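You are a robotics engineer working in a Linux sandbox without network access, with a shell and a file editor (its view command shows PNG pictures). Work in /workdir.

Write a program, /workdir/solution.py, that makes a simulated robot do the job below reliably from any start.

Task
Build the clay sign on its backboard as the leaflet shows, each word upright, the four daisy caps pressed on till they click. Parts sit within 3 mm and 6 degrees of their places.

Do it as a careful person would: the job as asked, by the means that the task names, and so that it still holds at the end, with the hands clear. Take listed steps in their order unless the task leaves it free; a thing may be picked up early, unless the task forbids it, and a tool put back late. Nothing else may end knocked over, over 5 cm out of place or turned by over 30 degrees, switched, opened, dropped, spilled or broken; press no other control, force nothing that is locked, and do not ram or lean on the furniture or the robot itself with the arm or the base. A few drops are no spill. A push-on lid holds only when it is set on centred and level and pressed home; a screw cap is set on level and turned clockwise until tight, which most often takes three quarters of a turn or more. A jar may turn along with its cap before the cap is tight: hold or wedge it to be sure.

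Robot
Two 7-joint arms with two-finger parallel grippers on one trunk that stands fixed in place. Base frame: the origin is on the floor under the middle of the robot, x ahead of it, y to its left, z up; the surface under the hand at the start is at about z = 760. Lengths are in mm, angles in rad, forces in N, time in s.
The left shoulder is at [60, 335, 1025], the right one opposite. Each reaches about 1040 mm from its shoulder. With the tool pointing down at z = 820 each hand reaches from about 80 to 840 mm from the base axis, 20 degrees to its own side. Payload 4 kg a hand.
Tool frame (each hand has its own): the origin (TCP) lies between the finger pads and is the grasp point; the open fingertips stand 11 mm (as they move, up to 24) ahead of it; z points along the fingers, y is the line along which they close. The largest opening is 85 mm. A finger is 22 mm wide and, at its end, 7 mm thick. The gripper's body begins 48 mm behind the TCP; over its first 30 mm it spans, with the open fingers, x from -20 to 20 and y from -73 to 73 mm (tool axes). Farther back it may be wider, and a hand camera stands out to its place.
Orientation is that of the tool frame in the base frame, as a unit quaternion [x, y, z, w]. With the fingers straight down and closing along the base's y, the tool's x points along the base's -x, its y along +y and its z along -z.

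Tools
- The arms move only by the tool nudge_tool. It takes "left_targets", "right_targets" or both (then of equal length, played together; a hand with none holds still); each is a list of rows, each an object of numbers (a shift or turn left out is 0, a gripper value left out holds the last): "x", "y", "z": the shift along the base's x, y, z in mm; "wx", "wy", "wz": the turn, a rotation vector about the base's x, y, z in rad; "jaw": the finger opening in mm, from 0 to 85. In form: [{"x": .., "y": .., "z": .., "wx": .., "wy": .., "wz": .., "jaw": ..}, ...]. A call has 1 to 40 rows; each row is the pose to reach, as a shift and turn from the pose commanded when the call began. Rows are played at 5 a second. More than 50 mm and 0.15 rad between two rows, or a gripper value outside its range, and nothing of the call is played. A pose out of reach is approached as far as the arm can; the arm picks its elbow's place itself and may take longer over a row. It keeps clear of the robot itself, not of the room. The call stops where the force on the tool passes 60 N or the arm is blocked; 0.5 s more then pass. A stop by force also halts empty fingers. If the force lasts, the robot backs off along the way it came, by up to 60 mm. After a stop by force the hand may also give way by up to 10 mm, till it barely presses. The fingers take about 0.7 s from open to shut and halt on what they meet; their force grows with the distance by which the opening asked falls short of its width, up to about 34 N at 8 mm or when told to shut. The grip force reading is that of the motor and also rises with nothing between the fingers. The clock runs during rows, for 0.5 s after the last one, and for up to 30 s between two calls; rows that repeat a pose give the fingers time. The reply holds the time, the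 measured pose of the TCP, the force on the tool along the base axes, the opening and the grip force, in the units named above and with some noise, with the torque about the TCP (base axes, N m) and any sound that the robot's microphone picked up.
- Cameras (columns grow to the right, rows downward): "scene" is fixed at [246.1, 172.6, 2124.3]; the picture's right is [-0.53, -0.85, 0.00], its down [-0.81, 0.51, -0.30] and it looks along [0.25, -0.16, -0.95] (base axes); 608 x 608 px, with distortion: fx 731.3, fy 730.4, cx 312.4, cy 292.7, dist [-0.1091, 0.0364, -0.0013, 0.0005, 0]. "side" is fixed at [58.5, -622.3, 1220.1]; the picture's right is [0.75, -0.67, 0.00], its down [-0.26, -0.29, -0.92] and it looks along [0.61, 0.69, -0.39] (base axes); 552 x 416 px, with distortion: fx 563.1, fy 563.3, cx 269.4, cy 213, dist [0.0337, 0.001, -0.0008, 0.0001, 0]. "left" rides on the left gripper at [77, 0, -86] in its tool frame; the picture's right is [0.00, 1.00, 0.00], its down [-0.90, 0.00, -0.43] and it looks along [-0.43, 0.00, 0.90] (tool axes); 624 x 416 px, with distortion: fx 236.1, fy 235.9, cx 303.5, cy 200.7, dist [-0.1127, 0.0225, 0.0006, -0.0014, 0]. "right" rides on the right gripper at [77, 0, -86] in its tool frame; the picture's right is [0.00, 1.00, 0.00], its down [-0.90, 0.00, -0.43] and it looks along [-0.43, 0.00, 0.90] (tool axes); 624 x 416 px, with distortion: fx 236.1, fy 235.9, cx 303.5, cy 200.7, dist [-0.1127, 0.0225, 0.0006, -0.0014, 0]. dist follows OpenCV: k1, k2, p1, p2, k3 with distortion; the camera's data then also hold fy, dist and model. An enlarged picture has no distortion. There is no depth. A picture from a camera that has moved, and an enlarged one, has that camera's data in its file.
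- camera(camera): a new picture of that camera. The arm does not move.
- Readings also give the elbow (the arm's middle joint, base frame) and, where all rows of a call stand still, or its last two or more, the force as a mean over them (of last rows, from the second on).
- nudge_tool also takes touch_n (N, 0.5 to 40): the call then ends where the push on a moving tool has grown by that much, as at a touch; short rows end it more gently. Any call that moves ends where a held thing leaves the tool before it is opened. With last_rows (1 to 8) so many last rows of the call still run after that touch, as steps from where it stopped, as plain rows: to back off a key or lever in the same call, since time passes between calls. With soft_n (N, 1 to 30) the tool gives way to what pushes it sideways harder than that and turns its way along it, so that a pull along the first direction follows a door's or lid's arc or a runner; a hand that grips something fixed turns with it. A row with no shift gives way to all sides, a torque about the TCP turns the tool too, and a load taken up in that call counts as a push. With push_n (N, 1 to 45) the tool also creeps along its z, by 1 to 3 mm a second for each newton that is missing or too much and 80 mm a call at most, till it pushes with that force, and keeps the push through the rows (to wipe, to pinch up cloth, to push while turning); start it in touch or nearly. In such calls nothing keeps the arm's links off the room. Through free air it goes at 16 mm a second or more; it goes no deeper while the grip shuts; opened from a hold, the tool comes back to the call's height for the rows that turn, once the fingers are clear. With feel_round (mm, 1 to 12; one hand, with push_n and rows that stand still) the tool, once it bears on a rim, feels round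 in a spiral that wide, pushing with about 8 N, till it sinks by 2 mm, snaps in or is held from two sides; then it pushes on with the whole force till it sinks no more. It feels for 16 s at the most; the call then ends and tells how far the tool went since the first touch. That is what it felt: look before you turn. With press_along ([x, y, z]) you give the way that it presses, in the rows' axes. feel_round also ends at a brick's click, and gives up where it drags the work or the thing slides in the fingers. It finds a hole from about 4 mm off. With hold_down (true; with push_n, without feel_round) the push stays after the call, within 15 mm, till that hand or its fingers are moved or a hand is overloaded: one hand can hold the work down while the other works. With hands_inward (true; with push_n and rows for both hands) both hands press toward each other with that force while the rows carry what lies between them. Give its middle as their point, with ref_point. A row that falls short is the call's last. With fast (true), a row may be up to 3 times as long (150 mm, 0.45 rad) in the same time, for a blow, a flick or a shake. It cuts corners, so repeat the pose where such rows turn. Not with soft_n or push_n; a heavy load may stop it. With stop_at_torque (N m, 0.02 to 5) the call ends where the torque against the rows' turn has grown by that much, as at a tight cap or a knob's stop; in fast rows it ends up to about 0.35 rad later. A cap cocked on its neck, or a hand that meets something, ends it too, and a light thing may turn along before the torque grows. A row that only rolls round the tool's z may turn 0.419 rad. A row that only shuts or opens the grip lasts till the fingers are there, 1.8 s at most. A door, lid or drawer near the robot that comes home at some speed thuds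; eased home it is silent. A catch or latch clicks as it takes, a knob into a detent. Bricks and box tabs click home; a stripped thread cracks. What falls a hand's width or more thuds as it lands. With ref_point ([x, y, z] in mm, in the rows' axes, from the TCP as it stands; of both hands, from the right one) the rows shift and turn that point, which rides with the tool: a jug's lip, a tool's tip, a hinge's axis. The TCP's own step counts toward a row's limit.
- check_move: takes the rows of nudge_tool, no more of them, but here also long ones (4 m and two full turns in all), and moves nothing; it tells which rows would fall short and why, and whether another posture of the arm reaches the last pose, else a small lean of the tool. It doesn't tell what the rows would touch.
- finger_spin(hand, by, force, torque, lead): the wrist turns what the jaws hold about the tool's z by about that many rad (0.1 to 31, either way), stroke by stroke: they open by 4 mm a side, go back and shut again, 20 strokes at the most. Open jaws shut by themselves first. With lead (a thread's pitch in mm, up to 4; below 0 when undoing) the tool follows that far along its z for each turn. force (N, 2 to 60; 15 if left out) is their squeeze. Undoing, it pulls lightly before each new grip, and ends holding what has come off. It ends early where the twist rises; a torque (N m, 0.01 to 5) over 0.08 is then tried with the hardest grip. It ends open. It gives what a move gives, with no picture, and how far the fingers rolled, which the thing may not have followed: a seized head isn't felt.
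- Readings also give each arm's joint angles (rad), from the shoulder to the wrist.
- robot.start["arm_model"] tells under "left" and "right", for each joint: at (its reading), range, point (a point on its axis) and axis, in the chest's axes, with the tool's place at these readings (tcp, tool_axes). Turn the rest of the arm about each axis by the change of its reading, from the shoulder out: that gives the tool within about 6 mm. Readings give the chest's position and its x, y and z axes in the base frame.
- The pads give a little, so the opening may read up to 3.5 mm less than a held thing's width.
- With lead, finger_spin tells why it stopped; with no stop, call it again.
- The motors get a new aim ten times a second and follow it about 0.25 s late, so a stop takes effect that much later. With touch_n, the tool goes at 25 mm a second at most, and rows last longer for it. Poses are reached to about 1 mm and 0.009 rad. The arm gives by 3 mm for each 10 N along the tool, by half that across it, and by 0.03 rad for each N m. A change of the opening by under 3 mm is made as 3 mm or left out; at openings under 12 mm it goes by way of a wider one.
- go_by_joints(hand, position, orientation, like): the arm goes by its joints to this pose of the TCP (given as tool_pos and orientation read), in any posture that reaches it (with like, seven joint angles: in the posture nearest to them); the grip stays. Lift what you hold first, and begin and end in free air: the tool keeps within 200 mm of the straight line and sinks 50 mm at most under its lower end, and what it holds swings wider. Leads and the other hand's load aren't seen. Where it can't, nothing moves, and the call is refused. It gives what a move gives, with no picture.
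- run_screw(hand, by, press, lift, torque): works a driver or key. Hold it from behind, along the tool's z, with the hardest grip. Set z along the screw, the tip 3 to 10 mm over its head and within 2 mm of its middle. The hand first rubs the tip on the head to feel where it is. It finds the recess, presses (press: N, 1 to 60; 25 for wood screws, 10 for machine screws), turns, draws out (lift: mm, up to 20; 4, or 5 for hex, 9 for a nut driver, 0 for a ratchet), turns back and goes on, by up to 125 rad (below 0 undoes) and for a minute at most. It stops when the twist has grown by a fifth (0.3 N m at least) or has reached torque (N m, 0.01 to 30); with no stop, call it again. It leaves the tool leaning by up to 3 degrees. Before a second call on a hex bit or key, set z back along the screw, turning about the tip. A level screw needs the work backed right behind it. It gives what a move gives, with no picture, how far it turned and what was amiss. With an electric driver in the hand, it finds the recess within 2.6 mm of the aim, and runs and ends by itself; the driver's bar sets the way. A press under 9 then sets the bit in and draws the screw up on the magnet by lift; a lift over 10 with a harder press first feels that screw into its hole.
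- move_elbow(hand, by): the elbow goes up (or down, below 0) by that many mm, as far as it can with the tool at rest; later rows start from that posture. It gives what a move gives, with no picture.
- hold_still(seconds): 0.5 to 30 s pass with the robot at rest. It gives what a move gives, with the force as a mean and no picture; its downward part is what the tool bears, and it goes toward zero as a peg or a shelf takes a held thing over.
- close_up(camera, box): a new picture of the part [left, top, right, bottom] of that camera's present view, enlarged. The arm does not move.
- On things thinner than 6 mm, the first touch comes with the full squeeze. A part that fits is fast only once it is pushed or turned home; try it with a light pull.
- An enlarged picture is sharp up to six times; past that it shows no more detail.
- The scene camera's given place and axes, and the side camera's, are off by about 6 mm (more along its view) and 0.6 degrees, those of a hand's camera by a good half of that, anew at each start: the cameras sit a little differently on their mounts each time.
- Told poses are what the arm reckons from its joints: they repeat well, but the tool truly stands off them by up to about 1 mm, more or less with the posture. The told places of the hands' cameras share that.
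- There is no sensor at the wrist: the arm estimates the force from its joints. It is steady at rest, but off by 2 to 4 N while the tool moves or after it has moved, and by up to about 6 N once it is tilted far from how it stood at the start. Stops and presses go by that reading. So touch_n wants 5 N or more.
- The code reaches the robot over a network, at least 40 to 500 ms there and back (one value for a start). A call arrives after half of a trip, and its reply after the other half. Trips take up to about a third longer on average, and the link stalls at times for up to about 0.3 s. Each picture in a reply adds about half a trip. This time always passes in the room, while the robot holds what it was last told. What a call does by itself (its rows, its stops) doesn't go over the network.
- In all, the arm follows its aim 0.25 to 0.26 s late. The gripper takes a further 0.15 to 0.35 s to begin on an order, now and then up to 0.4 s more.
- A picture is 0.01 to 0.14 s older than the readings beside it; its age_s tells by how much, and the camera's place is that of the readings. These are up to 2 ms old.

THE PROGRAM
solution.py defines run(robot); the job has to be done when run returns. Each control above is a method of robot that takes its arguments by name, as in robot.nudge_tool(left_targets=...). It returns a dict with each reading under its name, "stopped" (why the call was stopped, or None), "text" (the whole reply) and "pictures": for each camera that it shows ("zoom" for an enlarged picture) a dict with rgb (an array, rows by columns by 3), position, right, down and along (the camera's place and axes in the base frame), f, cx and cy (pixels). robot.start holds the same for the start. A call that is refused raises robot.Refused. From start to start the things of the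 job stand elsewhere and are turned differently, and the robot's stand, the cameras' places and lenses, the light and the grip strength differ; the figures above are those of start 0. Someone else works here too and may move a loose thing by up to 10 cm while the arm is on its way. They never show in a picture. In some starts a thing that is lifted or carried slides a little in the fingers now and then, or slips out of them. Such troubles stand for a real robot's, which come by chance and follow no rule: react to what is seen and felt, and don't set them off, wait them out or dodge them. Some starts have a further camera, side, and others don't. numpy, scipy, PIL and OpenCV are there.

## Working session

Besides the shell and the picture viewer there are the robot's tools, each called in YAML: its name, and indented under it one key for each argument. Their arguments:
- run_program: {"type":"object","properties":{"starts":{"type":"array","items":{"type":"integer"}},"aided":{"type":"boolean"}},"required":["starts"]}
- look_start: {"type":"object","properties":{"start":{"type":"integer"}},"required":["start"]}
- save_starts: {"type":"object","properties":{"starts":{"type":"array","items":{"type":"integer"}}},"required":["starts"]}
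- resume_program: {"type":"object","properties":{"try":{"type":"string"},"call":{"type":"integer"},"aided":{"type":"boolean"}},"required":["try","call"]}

Start 0 reads:
clock: 0.0
left_tool_pos: [427.0, 170.3, 1114.2]
left_orientation: [0.0, 1.0, 0.0, -0.001]
left_contact_force: [0.0, 0.0, 0.0]
left_moment: [0.0, 0.0, 0.0]
left_finger_gap: 85.1
left_gripper_force: 0.1
left_joint angles: [0.014, 0.248, -0.527, 1.389, 0.124, 1.539, 2.609]
left_elbow: [159.9, 335.2, 1434.1]
right_tool_pos: [415.0, -197.8, 1105.9]
right_orientation: [0.0, 1.0, 0.0, 0.0]
right_contact_force: [0.0, 0.0, 0.0]
right_moment: [0.0, 0.0, 0.0]
right_finger_gap: 85.1
right_gripper_force: 0.1
right_joint angles: [-0.515, 0.375, -1.257, 1.47, 0.356, 1.553, 2.414]
right_elbow: [183.9, -411.1, 1419.0]
chest position: [0.0, -0.1, 1024.7]
chest axes: [[1.0, -0.0002, 0.0], [0.0002, 1.0, 0.0], [0.0, 0.0, 1.0]]
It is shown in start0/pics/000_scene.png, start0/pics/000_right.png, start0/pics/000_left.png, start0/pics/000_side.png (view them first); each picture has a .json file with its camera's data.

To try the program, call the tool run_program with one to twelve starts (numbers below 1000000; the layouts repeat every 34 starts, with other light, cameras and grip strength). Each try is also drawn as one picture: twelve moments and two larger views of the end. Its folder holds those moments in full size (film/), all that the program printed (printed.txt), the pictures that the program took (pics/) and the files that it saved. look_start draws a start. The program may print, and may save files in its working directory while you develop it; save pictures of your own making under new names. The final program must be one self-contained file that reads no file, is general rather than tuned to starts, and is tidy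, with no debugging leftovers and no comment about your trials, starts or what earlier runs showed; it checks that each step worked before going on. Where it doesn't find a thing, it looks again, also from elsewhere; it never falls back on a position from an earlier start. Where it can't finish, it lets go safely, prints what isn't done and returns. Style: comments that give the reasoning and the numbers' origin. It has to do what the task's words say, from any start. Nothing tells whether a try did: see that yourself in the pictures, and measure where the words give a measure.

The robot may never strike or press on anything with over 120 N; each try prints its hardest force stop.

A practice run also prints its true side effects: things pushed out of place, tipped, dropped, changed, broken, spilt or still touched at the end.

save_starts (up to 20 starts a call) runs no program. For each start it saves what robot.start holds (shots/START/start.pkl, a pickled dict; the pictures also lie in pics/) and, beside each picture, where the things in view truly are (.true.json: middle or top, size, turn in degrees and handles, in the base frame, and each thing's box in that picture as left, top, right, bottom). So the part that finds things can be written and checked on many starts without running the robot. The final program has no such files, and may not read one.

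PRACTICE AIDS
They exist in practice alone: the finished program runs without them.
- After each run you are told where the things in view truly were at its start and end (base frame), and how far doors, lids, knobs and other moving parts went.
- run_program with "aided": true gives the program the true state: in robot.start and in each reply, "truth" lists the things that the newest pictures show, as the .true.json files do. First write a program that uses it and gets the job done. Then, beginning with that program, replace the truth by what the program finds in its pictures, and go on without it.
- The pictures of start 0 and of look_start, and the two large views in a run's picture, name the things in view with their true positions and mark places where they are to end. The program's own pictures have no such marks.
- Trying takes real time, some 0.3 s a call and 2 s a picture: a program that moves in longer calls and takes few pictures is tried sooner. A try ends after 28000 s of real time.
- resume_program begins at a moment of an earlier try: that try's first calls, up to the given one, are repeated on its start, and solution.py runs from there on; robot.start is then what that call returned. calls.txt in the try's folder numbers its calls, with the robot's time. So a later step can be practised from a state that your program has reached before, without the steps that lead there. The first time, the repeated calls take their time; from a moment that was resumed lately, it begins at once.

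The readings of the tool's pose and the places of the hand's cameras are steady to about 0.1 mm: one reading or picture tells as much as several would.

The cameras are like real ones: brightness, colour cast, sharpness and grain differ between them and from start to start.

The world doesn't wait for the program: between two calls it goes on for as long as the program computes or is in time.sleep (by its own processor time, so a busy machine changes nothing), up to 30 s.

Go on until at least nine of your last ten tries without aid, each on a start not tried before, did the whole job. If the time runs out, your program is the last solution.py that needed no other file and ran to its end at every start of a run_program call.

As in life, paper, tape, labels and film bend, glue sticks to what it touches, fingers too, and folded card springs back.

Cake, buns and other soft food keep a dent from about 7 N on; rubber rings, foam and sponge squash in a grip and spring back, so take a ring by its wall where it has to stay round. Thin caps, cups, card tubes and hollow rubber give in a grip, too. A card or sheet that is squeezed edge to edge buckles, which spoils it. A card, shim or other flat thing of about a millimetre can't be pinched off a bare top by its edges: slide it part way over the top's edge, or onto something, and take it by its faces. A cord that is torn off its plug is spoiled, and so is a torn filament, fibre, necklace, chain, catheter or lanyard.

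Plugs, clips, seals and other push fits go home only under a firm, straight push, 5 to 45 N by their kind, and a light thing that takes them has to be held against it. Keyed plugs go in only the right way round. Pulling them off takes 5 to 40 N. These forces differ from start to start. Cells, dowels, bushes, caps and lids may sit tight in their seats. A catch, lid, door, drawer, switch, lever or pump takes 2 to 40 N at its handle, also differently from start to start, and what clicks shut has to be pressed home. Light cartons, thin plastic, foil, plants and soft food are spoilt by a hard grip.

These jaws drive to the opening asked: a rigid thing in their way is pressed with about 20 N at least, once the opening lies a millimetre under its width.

```bash
cd /workdir; ls -laR . | head -50; cat start0/pics/*.json; python3 -c "import cv2,numpy,scipy,sys;print(cv2.__version__,numpy.__version__,scipy.__version__,sys.version)"; nproc; free -g
```

```text
.:
total 16
drwxr-xr-x  4 agent agent 4096 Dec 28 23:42 .
drwxr-xr-x 22 root  root  4096 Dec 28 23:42 ..
drwxr-xr-x  2 agent agent 4096 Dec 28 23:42 pics
drwxr-xr-x  3 agent agent 4096 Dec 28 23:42 start0

./pics:
total 8
drwxr-xr-x 2 agent agent 4096 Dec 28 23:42 .
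drwxr-xr-x 4 agent agent 4096 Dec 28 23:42 ..

./start0:
total 12
drwxr-xr-x 3 agent agent 4096 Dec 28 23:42 .
drwxr-xr-x 4 agent agent 4096 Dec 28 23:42 ..
drwxr-xr-x 2 agent agent 4096 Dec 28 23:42 pics

./start0/pics:
total 1536
drwxr-xr-x 2 agent agent   4096 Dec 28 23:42 .
drwxr-xr-x 3 agent agent   4096 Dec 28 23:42 ..
-rw-r--r-- 1 agent agent    272 Jan  1  1970 000_left.json
-rw-r--r-- 1 agent agent 340847 Jan  1  1970 000_left.png
-rw-r--r-- 1 agent agent    274 Jan  1  1970 000_right.json
-rw-r--r-- 1 agent agent 325638 Jan  1  1970 000_right.png
-rw-r--r-- 1 agent agent    276 Jan  1  1970 000_scene.json
-rw-r--r-- 1 agent agent 523224 Jan  1  1970 000_scene.png
-rw-r--r-- 1 agent agent    272 Jan  1  1970 000_side.json
-rw-r--r-- 1 agent agent 348862 Jan  1  1970 000_side.png
{"position": [350.5, 170.0, 1200.4], "right": [0.0001, 1.0, 0.0002], "down": [0.9034, -0.0002, 0.4289], "along": [0.4289, 0.0001, -0.9034], "f": 236.1, "cx": 303.5, "cy": 200.7, "fy": 235.9, "dist": [-0.1127, 0.0225, 0.0006, -0.0014, 0], "model": "radial", "age_s": 0.126}{"position": [338.0, -197.6, 1192.1], "right": [0.0011, 1.0, -0.0005], "down": [0.9027, -0.0007, 0.4302], "along": [0.4302, -0.001, -0.9027], "f": 236.1, "cx": 303.5, "cy": 200.7, "fy": 235.9, "dist": [-0.1127, 0.0225, 0.0006, -0.0014, 0], "model": "radial", "age_s": 0.137}{"position": [246.1, 172.6, 2124.3], "right": [-0.5317, -0.8469, 0.0], "down": [-0.8078, 0.5072, -0.3005], "along": [0.2545, -0.1598, -0.9538], "f": 731.3, "cx": 312.4, "cy": 292.7, "fy": 730.4, "dist": [-0.1091, 0.0364, -0.0013, 0.0005, 0], "model": "radial", "age_s": 0.115}{"position": [58.5, -622.3, 1220.1], "right": [0.7451, -0.6669, 0.0], "down": [-0.2587, -0.289, -0.9217], "along": [0.6147, 0.6868, -0.3879], "f": 563.1, "cx": 269.4, "cy": 213.0,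 "fy": 563.3, "dist": [0.0337, 0.001, -0.0008, 0.0001, 0], "model": "radial", "age_s": 0.115}4.12.0 2.3.5 1.16.1 3.13.15 (main, Aug  5 2026, 12:25:43) [GCC 15.3.0]
2
               total        used        free      shared  buff/cache   available
Mem:               3           0           3           0           0           3
Swap:              0           0           0
```

View /workdir/start0/pics/000_scene.png

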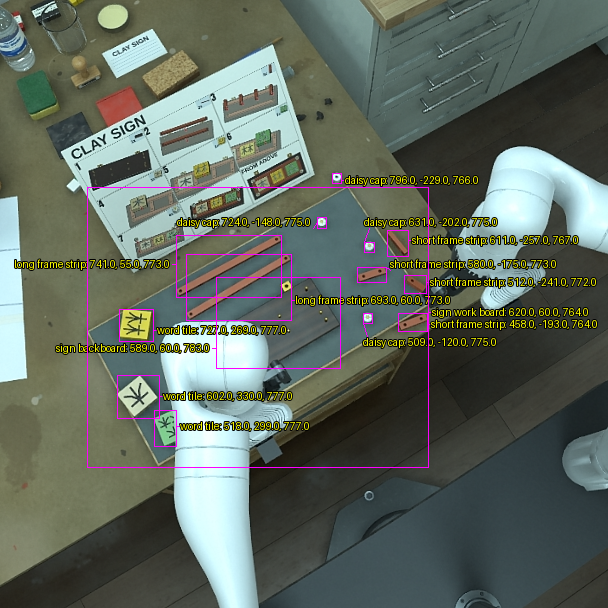

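View /workdir/start0/pics/000_right.png

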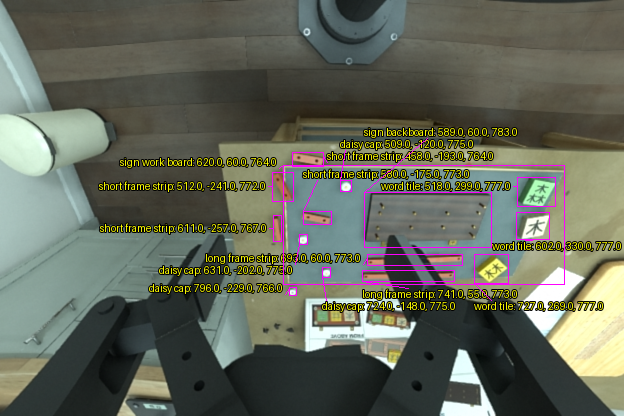

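View /workdir/start0/pics/000_left.png

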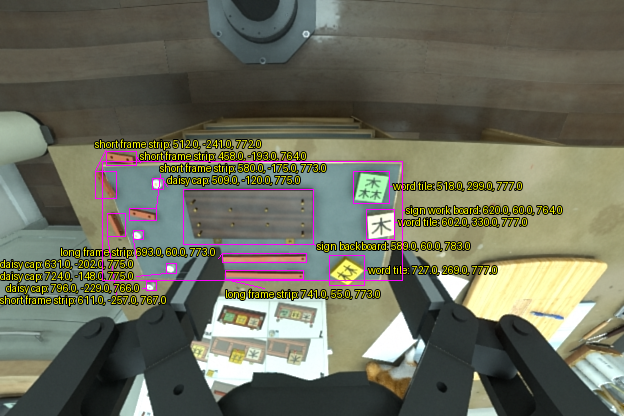

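View /workdir/start0/pics/000_side.png

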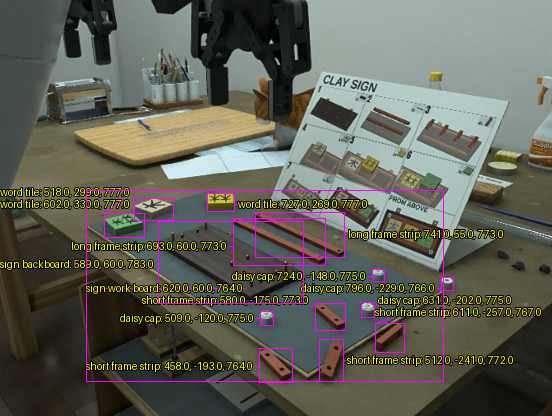

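save_starts:
  starts: [0,1,2,3,4,5,6,7,8,9,10,11,12,13,14,15,16,17,18,19]

```text
shots/0: start.pkl, pics/000_scene.true.json, pics/000_right.true.json, pics/000_left.true.json, pics/000_side.true.json
shots/1: start.pkl, pics/000_scene.true.json, pics/000_right.true.json, pics/000_left.true.json, pics/000_side.true.json
shots/2: start.pkl, pics/000_scene.true.json, pics/000_right.true.json, pics/000_left.true.json, pics/000_side.true.json
shots/3: start.pkl, pics/000_scene.true.json, pics/000_right.true.json, pics/000_left.true.json, pics/000_side.true.json
shots/4: start.pkl, pics/000_scene.true.json, pics/000_right.true.json, pics/000_left.true.json, pics/000_side.true.json
shots/5: start.pkl, pics/000_scene.true.json, pics/000_right.true.json, pics/000_left.true.json, pics/000_side.true.json
shots/6: start.pkl, pics/000_scene.true.json, pics/000_right.true.json, pics/000_left.true.json, pics/000_side.true.json
shots/7: start.pkl, pics/000_scene.true.json, pics/000_right.true.json, pics/000_left.true.json, pics/000_side.true.json
shots/8: start.pkl, pics/000_scene.true.json, pics/000_right.true.json, pics/000_left.true.json, pics/000_side.true.json
shots/9: start.pkl, pics/000_scene.true.json, pics/000_right.true.json, pics/000_left.true.json, pics/000_side.true.json
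shots/10: start.pkl, pics/000_scene.true.json, pics/000_right.true.json, pics/000_left.true.json, pics/000_side.true.json
shots/11: start.pkl, pics/000_scene.true.json, pics/000_right.true.json, pics/000_left.true.json, pics/000_side.true.json
shots/12: start.pkl, pics/000_scene.true.json, pics/000_right.true.json, pics/000_left.true.json, pics/000_side.true.json
shots/13: start.pkl, pics/000_scene.true.json, pics/000_right.true.json, pics/000_left.true.json, pics/000_side.true.json
shots/14: start.pkl, pics/000_scene.true.json, pics/000_right.true.json, pics/000_left.true.json, pics/000_side.true.json
shots/15: start.pkl, pics/000_scene.true.json, pics/000_right.true.json, pics/000_left.true.json, pics/000_side.true.json
shots/16: start.pkl, pics/000_scene.true.json, pics/000_right.true.json, pics/000_left.true.json, pics/000_side.true.json
shots/17: start.pkl, pics/000_scene.true.json, pics/000_right.true.json, pics/000_left.true.json, pics/000_side.true.json
shots/18: start.pkl, pics/000_scene.true.json, pics/000_right.true.json, pics/000_left.true.json, pics/000_side.true.json
shots/19: start.pkl, pics/000_scene.true.json, pics/000_right.true.json, pics/000_left.true.json, pics/000_side.true.json
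```

```bash
cd /workdir; ls shots/0 shots/0/pics; cat shots/0/pics/000_scene.true.json; python3 -c "
import pickle
d=pickle.load(open('shots/0/start.pkl','rb'))
for k,v in d.items():
    if k=='pictures':
        for c,p in v.items(): print(c,{a:(b if a!='rgb' else b.shape) for a,b in p.items()})
    else: print(k,repr(v))
"
```

```text
shots/0:
pics
start.pkl

shots/0/pics:
000_left.json
000_left.png
000_left.true.json
000_right.json
000_right.png
000_right.true.json
000_scene.json
000_scene.png
000_scene.true.json
000_side.json
000_side.png
000_side.true.json
{"time_s": 0.0, "things": [{"name": "long frame strip", "centre": [693.0, 60.0, 773.0], "size": [229.0, 14.0, 9.0], "yaw": -89.0, "tilt": 0, "foot_top_z": [769.0, 778.0], "box": [186, 254, 291, 320]}, {"name": "long frame strip", "centre": [741.0, 55.0, 773.0], "size": [229.0, 14.0, 9.0], "yaw": -91.0, "tilt": 0, "foot_top_z": [769.0, 778.0], "box": [176, 235, 281, 297]}, {"name": "short frame strip", "centre": [458.0, -193.0, 764.0], "size": [14.0, 56.0, 9.0], "yaw": -10.0, "tilt": 0, "foot_top_z": [760.0, 769.0], "box": [398, 313, 427, 331]}, {"name": "short frame strip", "centre": [512.0, -241.0, 772.0], "size": [14.0, 56.0, 9.0], "yaw": -59.0, "tilt": 23, "foot_top_z": [760.0, 784.0], "box": [404, 275, 426, 293]}, {"name": "short frame strip", "centre": [611.0, -257.0, 767.0], "size": [14.0, 56.0, 9.0], "yaw": -85.0, "tilt": 90, "foot_top_z": [760.0, 774.0], "box": [387, 230, 408, 256]}, {"name": "short frame strip", "centre": [580.0, -175.0, 773.0], "size": [14.0, 56.0, 9.0], "yaw": 167.0, "tilt": 0, "foot_top_z": [769.0, 778.0], "box": [357, 267, 386, 282]}, {"name": "word tile", "centre": [602.0, 330.0, 777.0], "size": [55.0, 55.0, 16.0], "yaw": 100.0, "tilt": 0, "foot_top_z": [769.0, 785.0], "box": [117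, 375, 159, 418]}, {"name": "word tile", "centre": [727.0, 269.0, 777.0], "size": [55.0, 55.0, 16.0], "yaw": 144.0, "tilt": 0, "foot_top_z": [769.0, 785.0], "box": [119, 309, 153, 341]}, {"name": "word tile", "centre": [518.0, 299.0, 777.0], "size": [55.0, 55.0, 16.0], "yaw": 83.0, "tilt": 0, "foot_top_z": [769.0, 785.0], "box": [154, 410, 176, 446]}, {"name": "daisy cap", "centre": [509.0, -120.0, 775.0], "size": [18.0, 18.0, 13.0], "yaw": -153.0, "tilt": 0, "foot_top_z": [769.0, 782.0], "box": [363, 313, 372, 323]}, {"name": "daisy cap", "centre": [631.0, -202.0, 775.0], "size": [18.0, 18.0, 13.0], "yaw": -52.0, "tilt": 0, "foot_top_z": [769.0, 782.0], "box": [364, 242, 374, 252]}, {"name": "daisy cap", "centre": [724.0, -148.0, 775.0], "size": [18.0, 18.0, 13.0], "yaw": -104.0, "tilt": 0, "foot_top_z": [769.0, 782.0], "box": [317, 217, 326, 228]}, {"name": "daisy cap", "centre": [796.0, -229.0, 766.0], "size": [18.0, 18.0, 13.0], "yaw": 80.0, "tilt": 180, "foot_top_z": [760.0, 773.0], "box": [332, 173, 341, 183]}, {"name": "sign backboard", "centre": [589.0, 60.0, 783.0], "size": [256.0, 130.0, 29.0], "yaw": -90.0, "tilt": 0, "foot_top_z": [769.0, 798.0], "box": [216, 277, 340, 368]}, {"name": "sign work board", "centre": [620.0, 60.0, 764.0], "size": [600.0, 300.0, 9.0], "yaw": -90.0, "tilt": 0, "foot_top_z": [760.0, 769.0], "box": [87, 187, 428, 467]}]}stopped None
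text 'clock: 0.0\nleft_tool_pos: [427.0, 170.3, 1114.2]\nleft_orientation: [0.0, 1.0, 0.0, -0.001]\nleft_contact_force: [0.0, 0.0, 0.0]\nleft_moment: [0.0, 0.0, 0.0]\nleft_finger_gap: 85.1\nleft_gripper_force: 0.1\nleft_joint angles: [0.014, 0.248, -0.527, 1.389, 0.124, 1.539, 2.609]\nleft_elbow: [159.9, 335.2, 1434.1]\nright_tool_pos: [415.0, -197.8, 1105.9]\nright_orientation: [0.0, 1.0, 0.0, 0.0]\nright_contact_force: [0.0, 0.0, 0.0]\nright_moment: [0.0, 0.0, 0.0]\nright_finger_gap: 85.1\nright_gripper_force: 0.1\nright_joint angles: [-0.515, 0.375, -1.257, 1.47, 0.356, 1.553, 2.414]\nright_elbow: [183.9, -411.1, 1419.0]\nchest position: [0.0, -0.1, 1024.7]\nchest axes: [[1.0, -0.0002, 0.0], [0.0002, 1.0, 0.0], [0.0, 0.0, 1.0]]'
clock 0.0
left_tool_pos [427.0, 170.3, 1114.2]
left_orientation [0.0, 1.0, 0.0, -0.001]
left_contact_force [0.0, 0.0, 0.0]
left_moment [0.0, 0.0, 0.0]
left_finger_gap 85.1
left_gripper_force 0.1
left_joint angles [0.014, 0.248, -0.527, 1.389, 0.124, 1.539, 2.609]
left_elbow [159.9, 335.2, 1434.1]
right_tool_pos [415.0, -197.8, 1105.9]
right_orientation [0.0, 1.0, 0.0, 0.0]
right_contact_force [0.0, 0.0, 0.0]
right_moment [0.0, 0.0, 0.0]
right_finger_gap 85.1
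right_gripper_force 0.1
right_joint angles [-0.515, 0.375, -1.257, 1.47, 0.356, 1.553, 2.414]
right_elbow [183.9, -411.1, 1419.0]
chest position [0.0, -0.1, 1024.7]
chest axes [[1.0, -0.0002, 0.0], [0.0002, 1.0, 0.0], [0.0, 0.0, 1.0]]
scene {'position': array([ 246.1,  172.6, 2124.3]), 'right': array([-0.5317, -0.8469,  0.    ]), 'down': array([-0.8078,  0.5072, -0.3005]), 'along': array([ 0.2545, -0.1598, -0.9538]), 'f': 731.3, 'cx': 312.4, 'cy': 292.7, 'fy': 730.4, 'dist': array([-0.1091,  0.0364, -0.0013,  0.0005,  0.    ]), 'model': 'radial', 'age_s': 0.115, 'rgb': (608, 608, 3)}
right {'position': array([ 338. , -197.6, 1192.1]), 'right': array([ 1.1e-03,  1.0e+00, -5.0e-04]), 'down': array([ 9.027e-01, -7.000e-04,  4.302e-01]), 'along': array([ 0.4302, -0.001 , -0.9027]), 'f': 236.1, 'cx': 303.5, 'cy': 200.7, 'fy': 235.9, 'dist': array([-0.1127,  0.0225,  0.0006, -0.0014,  0.    ]), 'model': 'radial', 'age_s': 0.137, 'rgb': (416, 624, 3)}
left {'position': array([ 350.5,  170. , 1200.4]), 'right': array([1.e-04, 1.e+00, 2.e-04]), 'down': array([ 9.034e-01, -2.000e-04,  4.289e-01]), 'along': array([ 4.289e-01,  1.000e-04, -9.034e-01]), 'f': 236.1, 'cx': 303.5, 'cy': 200.7, 'fy': 235.9, 'dist': array([-0.1127,  0.0225,  0.0006, -0.0014,  0.    ]), 'model': 'radial', 'age_s': 0.126, 'rgb': (416, 624, 3)}
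side {'position': array([  58.5, -622.3, 1220.1]), 'right': array([ 0.7451, -0.6669,  0.    ]), 'down': array([-0.2587, -0.289 , -0.9217]), 'along': array([ 0.6147,  0.6868, -0.3879]), 'f': 563.1, 'cx': 269.4, 'cy': 213.0, 'fy': 563.3, 'dist': array([ 0.0337,  0.001 , -0.0008,  0.0001,  0.    ]), 'model': 'radial', 'age_s': 0.115, 'rgb': (416, 552, 3)}
arm_model {'left': {'at': [0.01326, 0.24696, -0.52657, 1.38963, 0.12339, 1.53903, 2.60997], 'range': [[-3.05433, 3.05433], [-2.19911, 2.19911], [-3.05433, 3.05433], [0.03491, 2.53073], [-3.05433, 3.05433], [-2.04204, 2.04204], [-3.05433, 3.05433]], 'point': [[60.0, 330.0, -128.4], [60.1, 335.4, 0.0], [111.6, 341.1, 204.0], [159.8, 334.9, 408.8], [336.3, 224.0, 402.6], [427.5, 170.2, 399.1], [427.2, 170.2, 231.7]], 'axis': [[0.0, 0.0, -1.0], [0.0133, 0.9999, 0.0], [0.2444, -0.0033, 0.9697], [0.4989, 0.8579, -0.1229], [0.8619, -0.5059, -0.0332], [0.5062, 0.8624, 0.0001], [-0.0011, 0.0008, -1.0]], 'slides': [False, False, False, False, False, False, False], 'tcp': [427.1, 170.3, 89.6], 'tool_axes': [[-1.0, -0.0008, 0.0011], [-0.0008, 1.0, 0.0008], [-0.0011, 0.0008, -1.0]]}, 'right': {'at': [-0.51435, 0.37437, -1.25646, 1.46869, 0.35535, 1.55282, 2.41449], 'range': [[-3.05433, 3.05433], [-2.19911, 2.19911], [-3.05433, 3.05433], [0.03491, 2.53073], [-3.05433, 3.05433], [-2.04204, 2.04204], [-3.05433, 3.05433]], 'point': [[60.0, -330.0, -128.4], [57.4, -334.7, 0.0], [121.2, -378.1, 195.8], [184.3, -411.4, 393.8], [336.0, -268.4, 392.4], [415.0, -197.9, 390.5], [415.0, -197.8, 223.0]], 'axis': [[0.0, 0.0, 1.0], [0.492, 0.8706, 0.0], [-0.3184, 0.1799, -0.9307], [-0.6185, 0.7046, 0.3478], [-0.7471, -0.6645, 0.0176], [-0.6646, 0.7472, 0.0], [-0.0003, -0.0003, 1.0]], 'slides': [False, False, False, False, False, False, False], 'tcp':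 [415.0, -197.7, 81.0], 'tool_axes': [[-1.0, 0.0001, -0.0003], [0.0001, 1.0, 0.0003], [0.0003, 0.0003, -1.0]]}}
```

save_starts:
  starts: [20,21,22,23,24,25,26,27,28,29,30,31,32,33,34,35]

```text
shots/20: start.pkl, pics/000_scene.true.json, pics/000_right.true.json, pics/000_left.true.json, pics/000_side.true.json
shots/21: start.pkl, pics/000_scene.true.json, pics/000_right.true.json, pics/000_left.true.json, pics/000_side.true.json
shots/22: start.pkl, pics/000_scene.true.json, pics/000_right.true.json, pics/000_left.true.json, pics/000_side.true.json
shots/23: start.pkl, pics/000_scene.true.json, pics/000_right.true.json, pics/000_left.true.json, pics/000_side.true.json
shots/24: start.pkl, pics/000_scene.true.json, pics/000_right.true.json, pics/000_left.true.json, pics/000_side.true.json
shots/25: start.pkl, pics/000_scene.true.json, pics/000_right.true.json, pics/000_left.true.json, pics/000_side.true.json
shots/26: start.pkl, pics/000_scene.true.json, pics/000_right.true.json, pics/000_left.true.json, pics/000_side.true.json
shots/27: start.pkl, pics/000_scene.true.json, pics/000_right.true.json, pics/000_left.true.json, pics/000_side.true.json
shots/28: start.pkl, pics/000_scene.true.json, pics/000_right.true.json, pics/000_left.true.json, pics/000_side.true.json
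shots/29: start.pkl, pics/000_scene.true.json, pics/000_right.true.json, pics/000_left.true.json, pics/000_side.true.json
shots/30: start.pkl, pics/000_scene.true.json, pics/000_right.true.json, pics/000_left.true.json, pics/000_side.true.json
shots/31: start.pkl, pics/000_scene.true.json, pics/000_right.true.json, pics/000_left.true.json, pics/000_side.true.json
shots/32: start.pkl, pics/000_scene.true.json, pics/000_right.true.json, pics/000_left.true.json, pics/000_side.true.json
shots/33: start.pkl, pics/000_scene.true.json, pics/000_right.true.json, pics/000_left.true.json, pics/000_side.true.json
shots/34: start.pkl, pics/000_scene.true.json, pics/000_right.true.json, pics/000_left.true.json, pics/000_side.true.json
shots/35: start.pkl, pics/000_scene.true.json, pics/000_right.true.json, pics/000_left.true.json, pics/000_side.true.json
```

```bash
cd /workdir; cat > /tmp/t.py <<'E'
import json,glob,pickle
for s in range(36):
    th={}
    for f in glob.glob(f'shots/{s}/pics/*.true.json'):
        for t in json.load(open(f))['things']:
            th[(t['name'],tuple(t['centre']))]=t
    d=pickle.load(open(f'shots/{s}/start.pkl','rb'))
    print('==',s,d['left_tool_pos'],d['right_tool_pos'],list(d['pictures']), d['chest position'])
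    for k in sorted(th):
        t=th[k]
        print('   ',t['name'][:10],t['centre'],t['size'],t['yaw'],t['tilt'],t['foot_top_z'])
E
python3 /tmp/t.py > /tmp/all.txt; head -130 /tmp/all.txt; grep == /tmp/all.txt
```

```text
== 0 [427.0, 170.3, 1114.2] [415.0, -197.8, 1105.9] ['scene', 'right', 'left', 'side'] [0.0, -0.1, 1024.7]
    daisy cap [509.0, -120.0, 775.0] [18.0, 18.0, 13.0] -153.0 0 [769.0, 782.0]
    daisy cap [631.0, -202.0, 775.0] [18.0, 18.0, 13.0] -52.0 0 [769.0, 782.0]
    daisy cap [724.0, -148.0, 775.0] [18.0, 18.0, 13.0] -104.0 0 [769.0, 782.0]
    daisy cap [796.0, -229.0, 766.0] [18.0, 18.0, 13.0] 80.0 180 [760.0, 773.0]
    long frame [693.0, 60.0, 773.0] [229.0, 14.0, 9.0] -89.0 0 [769.0, 778.0]
    long frame [741.0, 55.0, 773.0] [229.0, 14.0, 9.0] -91.0 0 [769.0, 778.0]
    short fram [458.0, -193.0, 764.0] [14.0, 56.0, 9.0] -10.0 0 [760.0, 769.0]
    short fram [512.0, -241.0, 772.0] [14.0, 56.0, 9.0] -59.0 23 [760.0, 784.0]
    short fram [580.0, -175.0, 773.0] [14.0, 56.0, 9.0] 167.0 0 [769.0, 778.0]
    short fram [611.0, -257.0, 767.0] [14.0, 56.0, 9.0] -85.0 90 [760.0, 774.0]
    sign backb [589.0, 60.0, 783.0] [256.0, 130.0, 29.0] -90.0 0 [769.0, 798.0]
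    sign work  [620.0, 60.0, 764.0] [600.0, 300.0, 9.0] -90.0 0 [760.0, 769.0]
    word tile [518.0, 299.0, 777.0] [55.0, 55.0, 16.0] 83.0 0 [769.0, 785.0]
    word tile [602.0, 330.0, 777.0] [55.0, 55.0, 16.0] 100.0 0 [769.0, 785.0]
    word tile [727.0, 269.0, 777.0] [55.0, 55.0, 16.0] 144.0 0 [769.0, 785.0]
== 1 [442.3, 126.2, 1066.1] [501.6, -209.7, 1017.2] ['scene', 'right', 'left', 'side'] [-0.1, -0.1, 1025.0]
    daisy cap [601.0, -216.0, 775.0] [18.0, 18.0, 13.0] 66.0 0 [769.0, 782.0]
    daisy cap [718.0, -224.0, 775.0] [18.0, 18.0, 13.0] 127.0 0 [769.0, 782.0]
    daisy cap [748.0, -278.0, 775.0] [18.0, 18.0, 13.0] -85.0 0 [769.0, 782.0]
    daisy cap [844.0, -190.0, 769.0] [18.0, 18.0, 13.0] 122.0 150 [757.0, 781.0]
    long frame [743.0, 10.0, 773.0] [229.0, 14.0, 9.0] -89.0 0 [769.0, 778.0]
    long frame [791.0, 5.0, 773.0] [229.0, 14.0, 9.0] -91.0 0 [769.0, 778.0]
    short fram [501.0, -136.0, 764.0] [14.0, 56.0, 9.0] 3.0 180 [760.0, 769.0]
    short fram [537.0, -235.0, 773.0] [14.0, 56.0, 9.0] 132.0 0 [769.0, 778.0]
    short fram [658.0, -161.0, 773.0] [14.0, 56.0, 9.0] -21.0 0 [769.0, 778.0]
    short fram [664.0, -294.0, 771.0] [14.0, 56.0, 9.0] -62.0 21 [760.0, 782.0]
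    sign backb [639.0, 10.0, 783.0] [256.0, 130.0, 29.0] -90.0 0 [769.0, 798.0]
    sign work  [670.0, 10.0, 764.0] [600.0, 300.0, 9.0] -90.0 0 [760.0, 769.0]
    word tile [531.0, 285.0, 777.0] [55.0, 55.0, 16.0] 165.0 0 [769.0, 785.0]
    word tile [729.0, 298.0, 777.0] [55.0, 55.0, 16.0] -32.0 0 [769.0, 785.0]
    word tile [762.0, 200.0, 777.0] [55.0, 55.0, 16.0] -95.0 0 [769.0, 785.0]
== 2 [490.1, 234.9, 1043.6] [431.1, -159.8, 1085.9] ['scene', 'right', 'left', 'side'] [-0.0, -0.2, 1024.9]
    daisy cap [481.0, -190.0, 775.0] [18.0, 18.0, 13.0] -71.0 0 [769.0, 782.0]
    daisy cap [680.0, -87.0, 775.0] [18.0, 18.0, 13.0] 14.0 0 [769.0, 782.0]
    daisy cap [754.0, -120.0, 775.0] [18.0, 18.0, 13.0] 18.0 0 [769.0, 782.0]
    daisy cap [757.0, -230.0, 775.0] [18.0, 18.0, 13.0] -126.0 0 [769.0, 782.0]
    long frame [693.0, 60.0, 773.0] [229.0, 14.0, 9.0] -89.0 0 [769.0, 778.0]
    long frame [741.0, 55.0, 773.0] [229.0, 14.0, 9.0] -91.0 0 [769.0, 778.0]
    short fram [476.0, 31.0, 773.0] [14.0, 56.0, 9.0] 152.0 0 [769.0, 778.0]
    short fram [551.0, -142.0, 773.0] [14.0, 56.0, 9.0] 79.0 0 [769.0, 778.0]
    short fram [581.0, -243.0, 772.0] [14.0, 56.0, 9.0] -49.0 18 [760.0, 783.0]
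    short fram [655.0, -244.0, 770.0] [14.0, 56.0, 9.0] -71.0 25 [760.0, 781.0]
    sign backb [589.0, 60.0, 783.0] [256.0, 130.0, 29.0] -90.0 0 [769.0, 798.0]
    sign work  [620.0, 60.0, 764.0] [600.0, 300.0, 9.0] -90.0 0 [760.0, 769.0]
    word tile [491.0, 246.0, 777.0] [55.0, 55.0, 16.0] -76.0 0 [769.0, 785.0]
    word tile [653.0, 369.0, 774.0] [55.0, 55.0, 16.0] 81.0 12 [760.0, 789.0]
    word tile [712.0, 250.0, 777.0] [55.0, 55.0, 16.0] -95.0 0 [769.0, 785.0]
== 3 [425.1, 175.2, 1075.4] [430.4, -161.5, 1068.5] ['scene', 'right', 'left', 'side'] [-0.2, 0.0, 1024.8]
    daisy cap [695.0, -55.0, 775.0] [18.0, 18.0, 13.0] 151.0 0 [769.0, 782.0]
    daisy cap [722.0, -115.0, 775.0] [18.0, 18.0, 13.0] 153.0 0 [769.0, 782.0]
    daisy cap [740.0, -172.0, 775.0] [18.0, 18.0, 13.0] 170.0 0 [769.0, 782.0]
    daisy cap [814.0, -50.0, 775.0] [18.0, 18.0, 13.0] -123.0 0 [769.0, 782.0]
    long frame [743.0, 110.0, 773.0] [229.0, 14.0, 9.0] -89.0 0 [769.0, 778.0]
    long frame [791.0, 105.0, 773.0] [229.0, 14.0, 9.0] -91.0 0 [769.0, 778.0]
    short fram [542.0, -13.0, 773.0] [14.0, 56.0, 9.0] 5.0 0 [769.0, 778.0]
    short fram [562.0, -179.0, 773.0] [14.0, 56.0, 9.0] 9.0 0 [769.0, 778.0]
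    short fram [648.0, -172.0, 773.0] [14.0, 56.0, 9.0] 70.0 0 [769.0, 778.0]
    short fram [835.0, -188.0, 767.0] [14.0, 56.0, 9.0] 167.0 90 [760.0, 774.0]
    sign backb [639.0, 110.0, 783.0] [256.0, 130.0, 29.0] -90.0 0 [769.0, 798.0]
    sign work  [670.0, 110.0, 764.0] [600.0, 300.0, 9.0] -90.0 0 [760.0, 769.0]
    word tile [586.0, 381.0, 777.0] [55.0, 55.0, 16.0] 127.0 0 [769.0, 785.0]
    word tile [691.0, 425.0, 773.0] [55.0, 55.0, 16.0] 0.0 12 [760.0, 787.0]
    word tile [762.0, 300.0, 777.0] [55.0, 55.0, 16.0] -95.0 0 [769.0, 785.0]
== 4 [376.3, 7.5, 1030.5] [471.2, -413.6, 1057.2] ['scene', 'right', 'left', 'side'] [-0.0, 0.0, 1024.8]
    daisy cap [357.0, -330.0, 766.0] [18.0, 18.0, 13.0] 17.0 0 [760.0, 773.0]
    daisy cap [443.0, -328.0, 775.0] [18.0, 18.0, 13.0] 13.0 0 [769.0, 782.0]
    daisy cap [459.0, -294.0, 775.0] [18.0, 18.0, 13.0] 110.0 0 [769.0, 782.0]
    daisy cap [664.0, -244.0, 775.0] [18.0, 18.0, 13.0] -172.0 0 [769.0, 782.0]
    long frame [593.0, -40.0, 773.0] [229.0, 14.0, 9.0] -89.0 0 [769.0, 778.0]
    long frame [641.0, -45.0, 773.0] [229.0, 14.0, 9.0] -91.0 0 [769.0, 778.0]
    short fram [379.0, -143.0, 773.0] [14.0, 56.0, 9.0] -30.0 0 [769.0, 778.0]
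    short fram [544.0, -220.0, 773.0] [14.0, 56.0, 9.0] 34.0 0 [769.0, 778.0]
    short fram [556.0, -283.0, 773.0] [14.0, 56.0, 9.0] 84.0 0 [769.0, 778.0]
    short fram [603.0, -326.0, 773.0] [14.0, 56.0, 9.0] -65.0 0 [769.0, 778.0]
    sign backb [489.0, -40.0, 783.0] [256.0, 130.0, 29.0] -90.0 0 [769.0, 798.0]
    sign work  [520.0, -40.0, 764.0] [600.0, 300.0, 9.0] -90.0 0 [760.0, 769.0]
    word tile [391.0, 208.0, 777.0] [55.0, 55.0, 16.0] -176.0 0 [769.0, 785.0]
    word tile [500.0, 153.0, 777.0] [55.0, 55.0, 16.0] -88.0 0 [769.0, 785.0]
    word tile [636.0, 143.0, 777.0] [55.0, 55.0, 16.0] 28.0 0 [769.0, 785.0]
== 5 [450.0, 93.9, 1056.2] [447.0, -309.6, 1080.7] ['scene', 'right', 'left', 'side'] [-0.1, 0.0, 1024.8]
    daisy cap [438.0, -253.0, 766.0] [18.0, 18.0, 13.0] -177.0 180 [760.0, 773.0]
    daisy cap [504.0, -146.0, 775.0] [18.0, 18.0, 13.0] 122.0 0 [769.0, 782.0]
    daisy cap [729.0, -302.0, 766.0] [18.0, 18.0, 13.0] 149.0 0 [760.0, 773.0]
    daisy cap [750.0, -218.0, 775.0] [18.0, 18.0, 13.0] -173.0 0 [769.0, 782.0]
    long frame [693.0, 10.0, 773.0] [229.0, 14.0, 9.0] -89.0 0 [769.0, 778.0]
    long frame [741.0, 5.0, 773.0] [229.0, 14.0, 9.0] -91.0 0 [769.0, 778.0]
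    short fram [457.0, -85.0, 764.0] [14.0, 56.0, 9.0] 172.0 0 [760.0, 769.0]
    short fram [585.0, -280.0, 773.0] [14.0, 56.0, 9.0] 3.0 0 [769.0, 778.0]
    short fram [622.0, -224.0, 773.0] [14.0, 56.0, 9.0] 102.0 0 [769.0, 778.0]
    short fram [782.0, -282.0, 764.0] [14.0, 56.0, 9.0] 159.0 0 [760.0, 769.0]
    sign backb [589.0, 10.0, 783.0] [256.0, 130.0, 29.0] -90.0 0 [769.0, 798.0]
    sign work  [620.0, 10.0, 764.0] [600.0, 300.0, 9.0] -90.0 0 [760.0, 769.0]
    word tile [464.0, 147.0, 775.0] [55.0, 55.0, 16.0] -105.0 13 [760.0, 790.0]
    word tile [494.0, 261.0, 777.0] [55.0, 55.0, 16.0] -179.0 0 [769.0, 785.0]
    word tile [746.0, 229.0, 777.0] [55.0, 55.0, 16.0] 89.0 0 [769.0, 785.0]
== 6 [454.7, 66.7, 1109.0] [455.3, -296.6, 1038.9] ['scene', 'right', 'left', 'side'] [-0.2, -0.1, 1024.6]
    clay sign  [810.0, 37.0, 893.0] [420.0, 193.0, 265.0] -89.0 0 [760.0, 1025.0]
    daisy cap [518.0, -157.0, 775.0] [18.0, 18.0, 13.0] -77.0 0 [769.0, 782.0]
    daisy cap [567.0, -282.0, 775.0] [18.0, 18.0, 13.0] -163.0 0 [769.0, 782.0]
    daisy cap [650.0, -266.0, 775.0] [18.0, 18.0, 13.0] -162.0 0 [769.0, 782.0]
    daisy cap [679.0, -182.0, 769.0] [18.0, 18.0, 13.0] 94.0 87 [760.0, 778.0]
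    long frame [593.0, 10.0, 773.0] [229.0, 14.0, 9.0] -89.0 0 [769.0, 778.0]
    long frame [641.0, 5.0, 773.0] [229.0, 14.0, 9.0] -91.0 0 [769.0, 778.0]
    short fram [367.0, 50.0, 772.0] [14.0, 56.0, 9.0] 73.0 15 [760.0, 784.0]
    short fram [377.0, 7.0, 773.0] [14.0, 56.0, 9.0] -109.0 0 [769.0, 778.0]
    short fram [434.0, -308.0, 764.0] [14.0, 56.0, 9.0] -90.0 180 [760.0, 769.0]
    short fram [582.0, -180.0, 773.0] [14.0, 56.0, 9.0] -140.0 0 [769.0, 778.0]
    sign backb [489.0, 10.0, 783.0] [256.0, 130.0, 29.0] -90.0 0 [769.0, 798.0]
    sign work  [520.0, 10.0, 764.0] [600.0, 300.0, 9.0] -90.0 0 [760.0, 769.0]
    word tile [394.0, 247.0, 777.0] [55.0, 55.0, 16.0] -3.0 0 [769.0, 785.0]
    word tile [526.0, 242.0, 777.0] [55.0, 55.0, 16.0] 10.0 0 [769.0, 785.0]
    word tile [621.0, 231.0, 777.0] [55.0, 55.0, 16.0] 91.0 0 [769.0, 785.0]
== 7 [448.2, 105.2, 1044.8] [396.5, -233.0, 1108.8] ['scene', 'right', 'left', 'side'] [0.1, -0.1, 1024.9]
    daisy cap [459.0, -222.0, 766.0] [18.0, 18.0, 13.0] -1.0 0 [760.0, 773.0]
    daisy cap [558.0, -214.0, 775.0] [18.0, 18.0, 13.0] -161.0 0 [769.0, 782.0]
    daisy cap [629.0, -322.0, 775.0] [18.0, 18.0, 13.0] 56.0 0 [769.0, 782.0]
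    daisy cap [759.0, -248.0, 775.0] [18.0, 18.0, 13.0] -127.0 0 [769.0, 782.0]
    long frame [693.0, -40.0, 773.0] [229.0, 14.0, 9.0] -89.0 0 [769.0, 778.0]
    long frame [741.0, -45.0, 773.0] [229.0, 14.0, 9.0] -91.0 0 [769.0, 778.0]
    short fram [553.0, -271.0, 773.0] [14.0, 56.0, 9.0] -24.0 0 [769.0, 778.0]
    short fram [651.0, -235.0, 773.0] [14.0, 56.0, 9.0] 54.0 0 [769.0, 778.0]
    short fram [692.0, -352.0, 770.0] [14.0, 56.0, 9.0] -15.0 12 [760.0, 781.0]
    short fram [741.0, -341.0, 772.0] [14.0, 56.0, 9.0] -37.0 18 [760.0, 785.0]
    sign backb [589.0, -40.0, 783.0] [256.0, 130.0, 29.0] -90.0 0 [769.0, 798.0]
    sign work  [620.0, -40.0, 764.0] [600.0, 300.0, 9.0] -90.0 0 [760.0, 769.0]
    word tile [466.0, 145.0, 775.0] [55.0, 55.0, 16.0] 150.0 12 [760.0, 791.0]
    word tile [583.0, 263.0, 776.0] [55.0, 55.0, 16.0] 46.0 12 [760.0, 791.0]
    word tile [746.0, 119.0, 777.0] [55.0, 55.0, 16.0] 92.0 0 [769.0, 785.0]
== 8 [449.3, 96.2, 1052.4] [476.9, -338.1, 1088.3] ['scene', 'right', 'left', 'side'] [-0.1, -0.0, 1024.8]
== 0 [427.0, 170.3, 1114.2] [415.0, -197.8, 1105.9] ['scene', 'right', 'left', 'side'] [0.0, -0.1, 1024.7]
== 1 [442.3, 126.2, 1066.1] [501.6, -209.7, 1017.2] ['scene', 'right', 'left', 'side'] [-0.1, -0.1, 1025.0]
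== 2 [490.1, 234.9, 1043.6] [431.1, -159.8, 1085.9] ['scene', 'right', 'left', 'side'] [-0.0, -0.2, 1024.9]
== 3 [425.1, 175.2, 1075.4] [430.4, -161.5, 1068.5] ['scene', 'right', 'left', 'side'] [-0.2, 0.0, 1024.8]
== 4 [376.3, 7.5, 1030.5] [471.2, -413.6, 1057.2] ['scene', 'right', 'left', 'side'] [-0.0, 0.0, 1024.8]
== 5 [450.0, 93.9, 1056.2] [447.0, -309.6, 1080.7] ['scene', 'right', 'left', 'side'] [-0.1, 0.0, 1024.8]
== 6 [454.7, 66.7, 1109.0] [455.3, -296.6, 1038.9] ['scene', 'right', 'left', 'side'] [-0.2, -0.1, 1024.6]
== 7 [448.2, 105.2, 1044.8] [396.5, -233.0, 1108.8] ['scene', 'right', 'left', 'side'] [0.1, -0.1, 1024.9]
== 8 [449.3, 96.2, 1052.4] [476.9, -338.1, 1088.3] ['scene', 'right', 'left', 'side'] [-0.1, -0.0, 1024.8]
== 9 [376.1, 1.6, 1050.1] [445.6, -441.0, 1107.4] ['scene', 'right', 'left', 'side'] [0.0, -0.0, 1025.1]
== 10 [431.3, 158.2, 1074.4] [462.5, -285.0, 1064.7] ['scene', 'right', 'left', 'side'] [0.1, -0.1, 1024.7]
== 11 [374.7, 35.5, 1033.4] [479.9, -403.4, 1040.3] ['scene', 'right', 'left', 'side'] [0.0, 0.1, 1024.7]
== 12 [521.0, 154.4, 1023.4] [437.4, -321.4, 1079.6] ['scene', 'right', 'left', 'side'] [-0.0, 0.1, 1025.0]
== 13 [407.8, 212.2, 1107.3] [495.1, -223.2, 1059.0] ['scene', 'right', 'left', 'side'] [-0.2, 0.1, 1025.0]
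== 14 [411.7, 203.1, 1105.0] [446.3, -110.5, 1048.2] ['scene', 'right', 'left', 'side'] [-0.0, -0.0, 1024.9]
== 15 [452.3, 85.0, 1028.3] [484.5, -360.1, 1056.8] ['scene', 'right', 'left', 'side'] [-0.1, 0.2, 1024.8]
== 16 [514.2, 175.6, 1039.2] [520.6, -154.9, 1009.6] ['scene', 'right', 'left', 'side'] [-0.2, -0.1, 1024.8]
== 17 [434.9, 149.3, 1075.7] [410.5, -207.3, 1088.4] ['scene', 'right', 'left', 'side'] [0.1, 0.2, 1024.8]
== 18 [538.8, 67.4, 1085.6] [422.9, -341.6, 1106.8] ['scene', 'right', 'left', 'side'] [0.0, 0.1, 1024.9]
== 19 [514.2, 286.9, 1006.8] [499.9, -214.1, 1048.2] ['scene', 'right', 'left', 'side'] [0.2, -0.1, 1024.8]
== 20 [413.7, 200.7, 1089.6] [517.0, -169.6, 1041.7] ['scene', 'right', 'left', 'side'] [0.1, -0.0, 1024.8]
== 21 [425.2, 174.9, 1090.3] [437.1, -142.6, 1089.4] ['scene', 'right', 'left', 'side'] [0.0, 0.1, 1024.8]
== 22 [375.5, 24.1, 1111.2] [488.2, -404.7, 1076.1] ['scene', 'right', 'left', 'side'] [-0.1, -0.0, 1024.8]
== 23 [507.9, 193.5, 1042.7] [431.9, -157.4, 1084.6] ['scene', 'right', 'left', 'side'] [0.1, -0.0, 1024.8]
== 24 [449.5, 94.7, 1054.6] [454.7, -297.6, 1049.2] ['scene', 'right', 'left', 'side'] [-0.2, -0.0, 1024.8]
== 25 [451.0, 85.3, 1101.1] [436.3, -323.9, 1106.9] ['scene', 'right', 'left', 'side'] [0.1, -0.0, 1024.6]
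== 26 [432.3, 155.7, 1097.5] [492.2, -230.4, 1052.4] ['scene', 'right', 'left', 'side'] [0.1, 0.1, 1024.9]
== 27 [451.8, 302.2, 1099.1] [527.9, -128.7, 1023.3] ['scene', 'right', 'left', 'side'] [0.1, -0.1, 1024.7]
== 28 [453.2, 76.7, 1070.9] [478.8, -257.9, 1009.0] ['scene', 'right', 'left', 'side'] [-0.0, -0.1, 1024.9]
== 29 [447.5, 102.8, 1091.0] [478.4, -387.2, 1029.2] ['scene', 'right', 'left', 'side'] [-0.1, -0.2, 1024.8]
== 30 [501.2, 209.0, 1014.5] [497.7, -219.9, 1020.4] ['scene', 'right', 'left', 'side'] [0.0, 0.2, 1024.9]
== 31 [516.5, 169.0, 1028.8] [486.9, -242.8, 1027.4] ['scene', 'right', 'left', 'side'] [-0.1, 0.0, 1024.9]
== 32 [445.7, 111.0, 1084.4] [480.2, -254.4, 1057.6] ['scene', 'right', 'left', 'side'] [-0.0, -0.1, 1024.9]
== 33 [536.4, 88.7, 1017.7] [454.1, -298.4, 1060.7] ['scene', 'right', 'left', 'side'] [0.1, 0.0, 1024.9]
== 34 [436.6, 144.9, 1083.9] [428.2, -167.5, 1100.1] ['scene', 'right', 'left', 'side'] [-0.1, -0.1, 1024.9]
== 35 [517.5, 163.3, 1032.4] [475.9, -262.4, 1038.9] ['scene', 'right', 'left', 'side'] [0.1, -0.1, 1024.7]
```

```bash
cd /workdir; python3 -c "
import cv2,numpy as np
for k in range(3):
    ims=[cv2.imread(f'shots/{s}/pics/000_scene.png') for s in range(k*12,k*12+12)]
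    ims=[cv2.resize(i,(500,500)) for i in ims]
    cv2.imwrite(f'/tmp/m{k}.png',np.vstack([np.hstack(ims[r*4:r*4+4]) for r in range(3)]))
"
```

```text
(no output)
```

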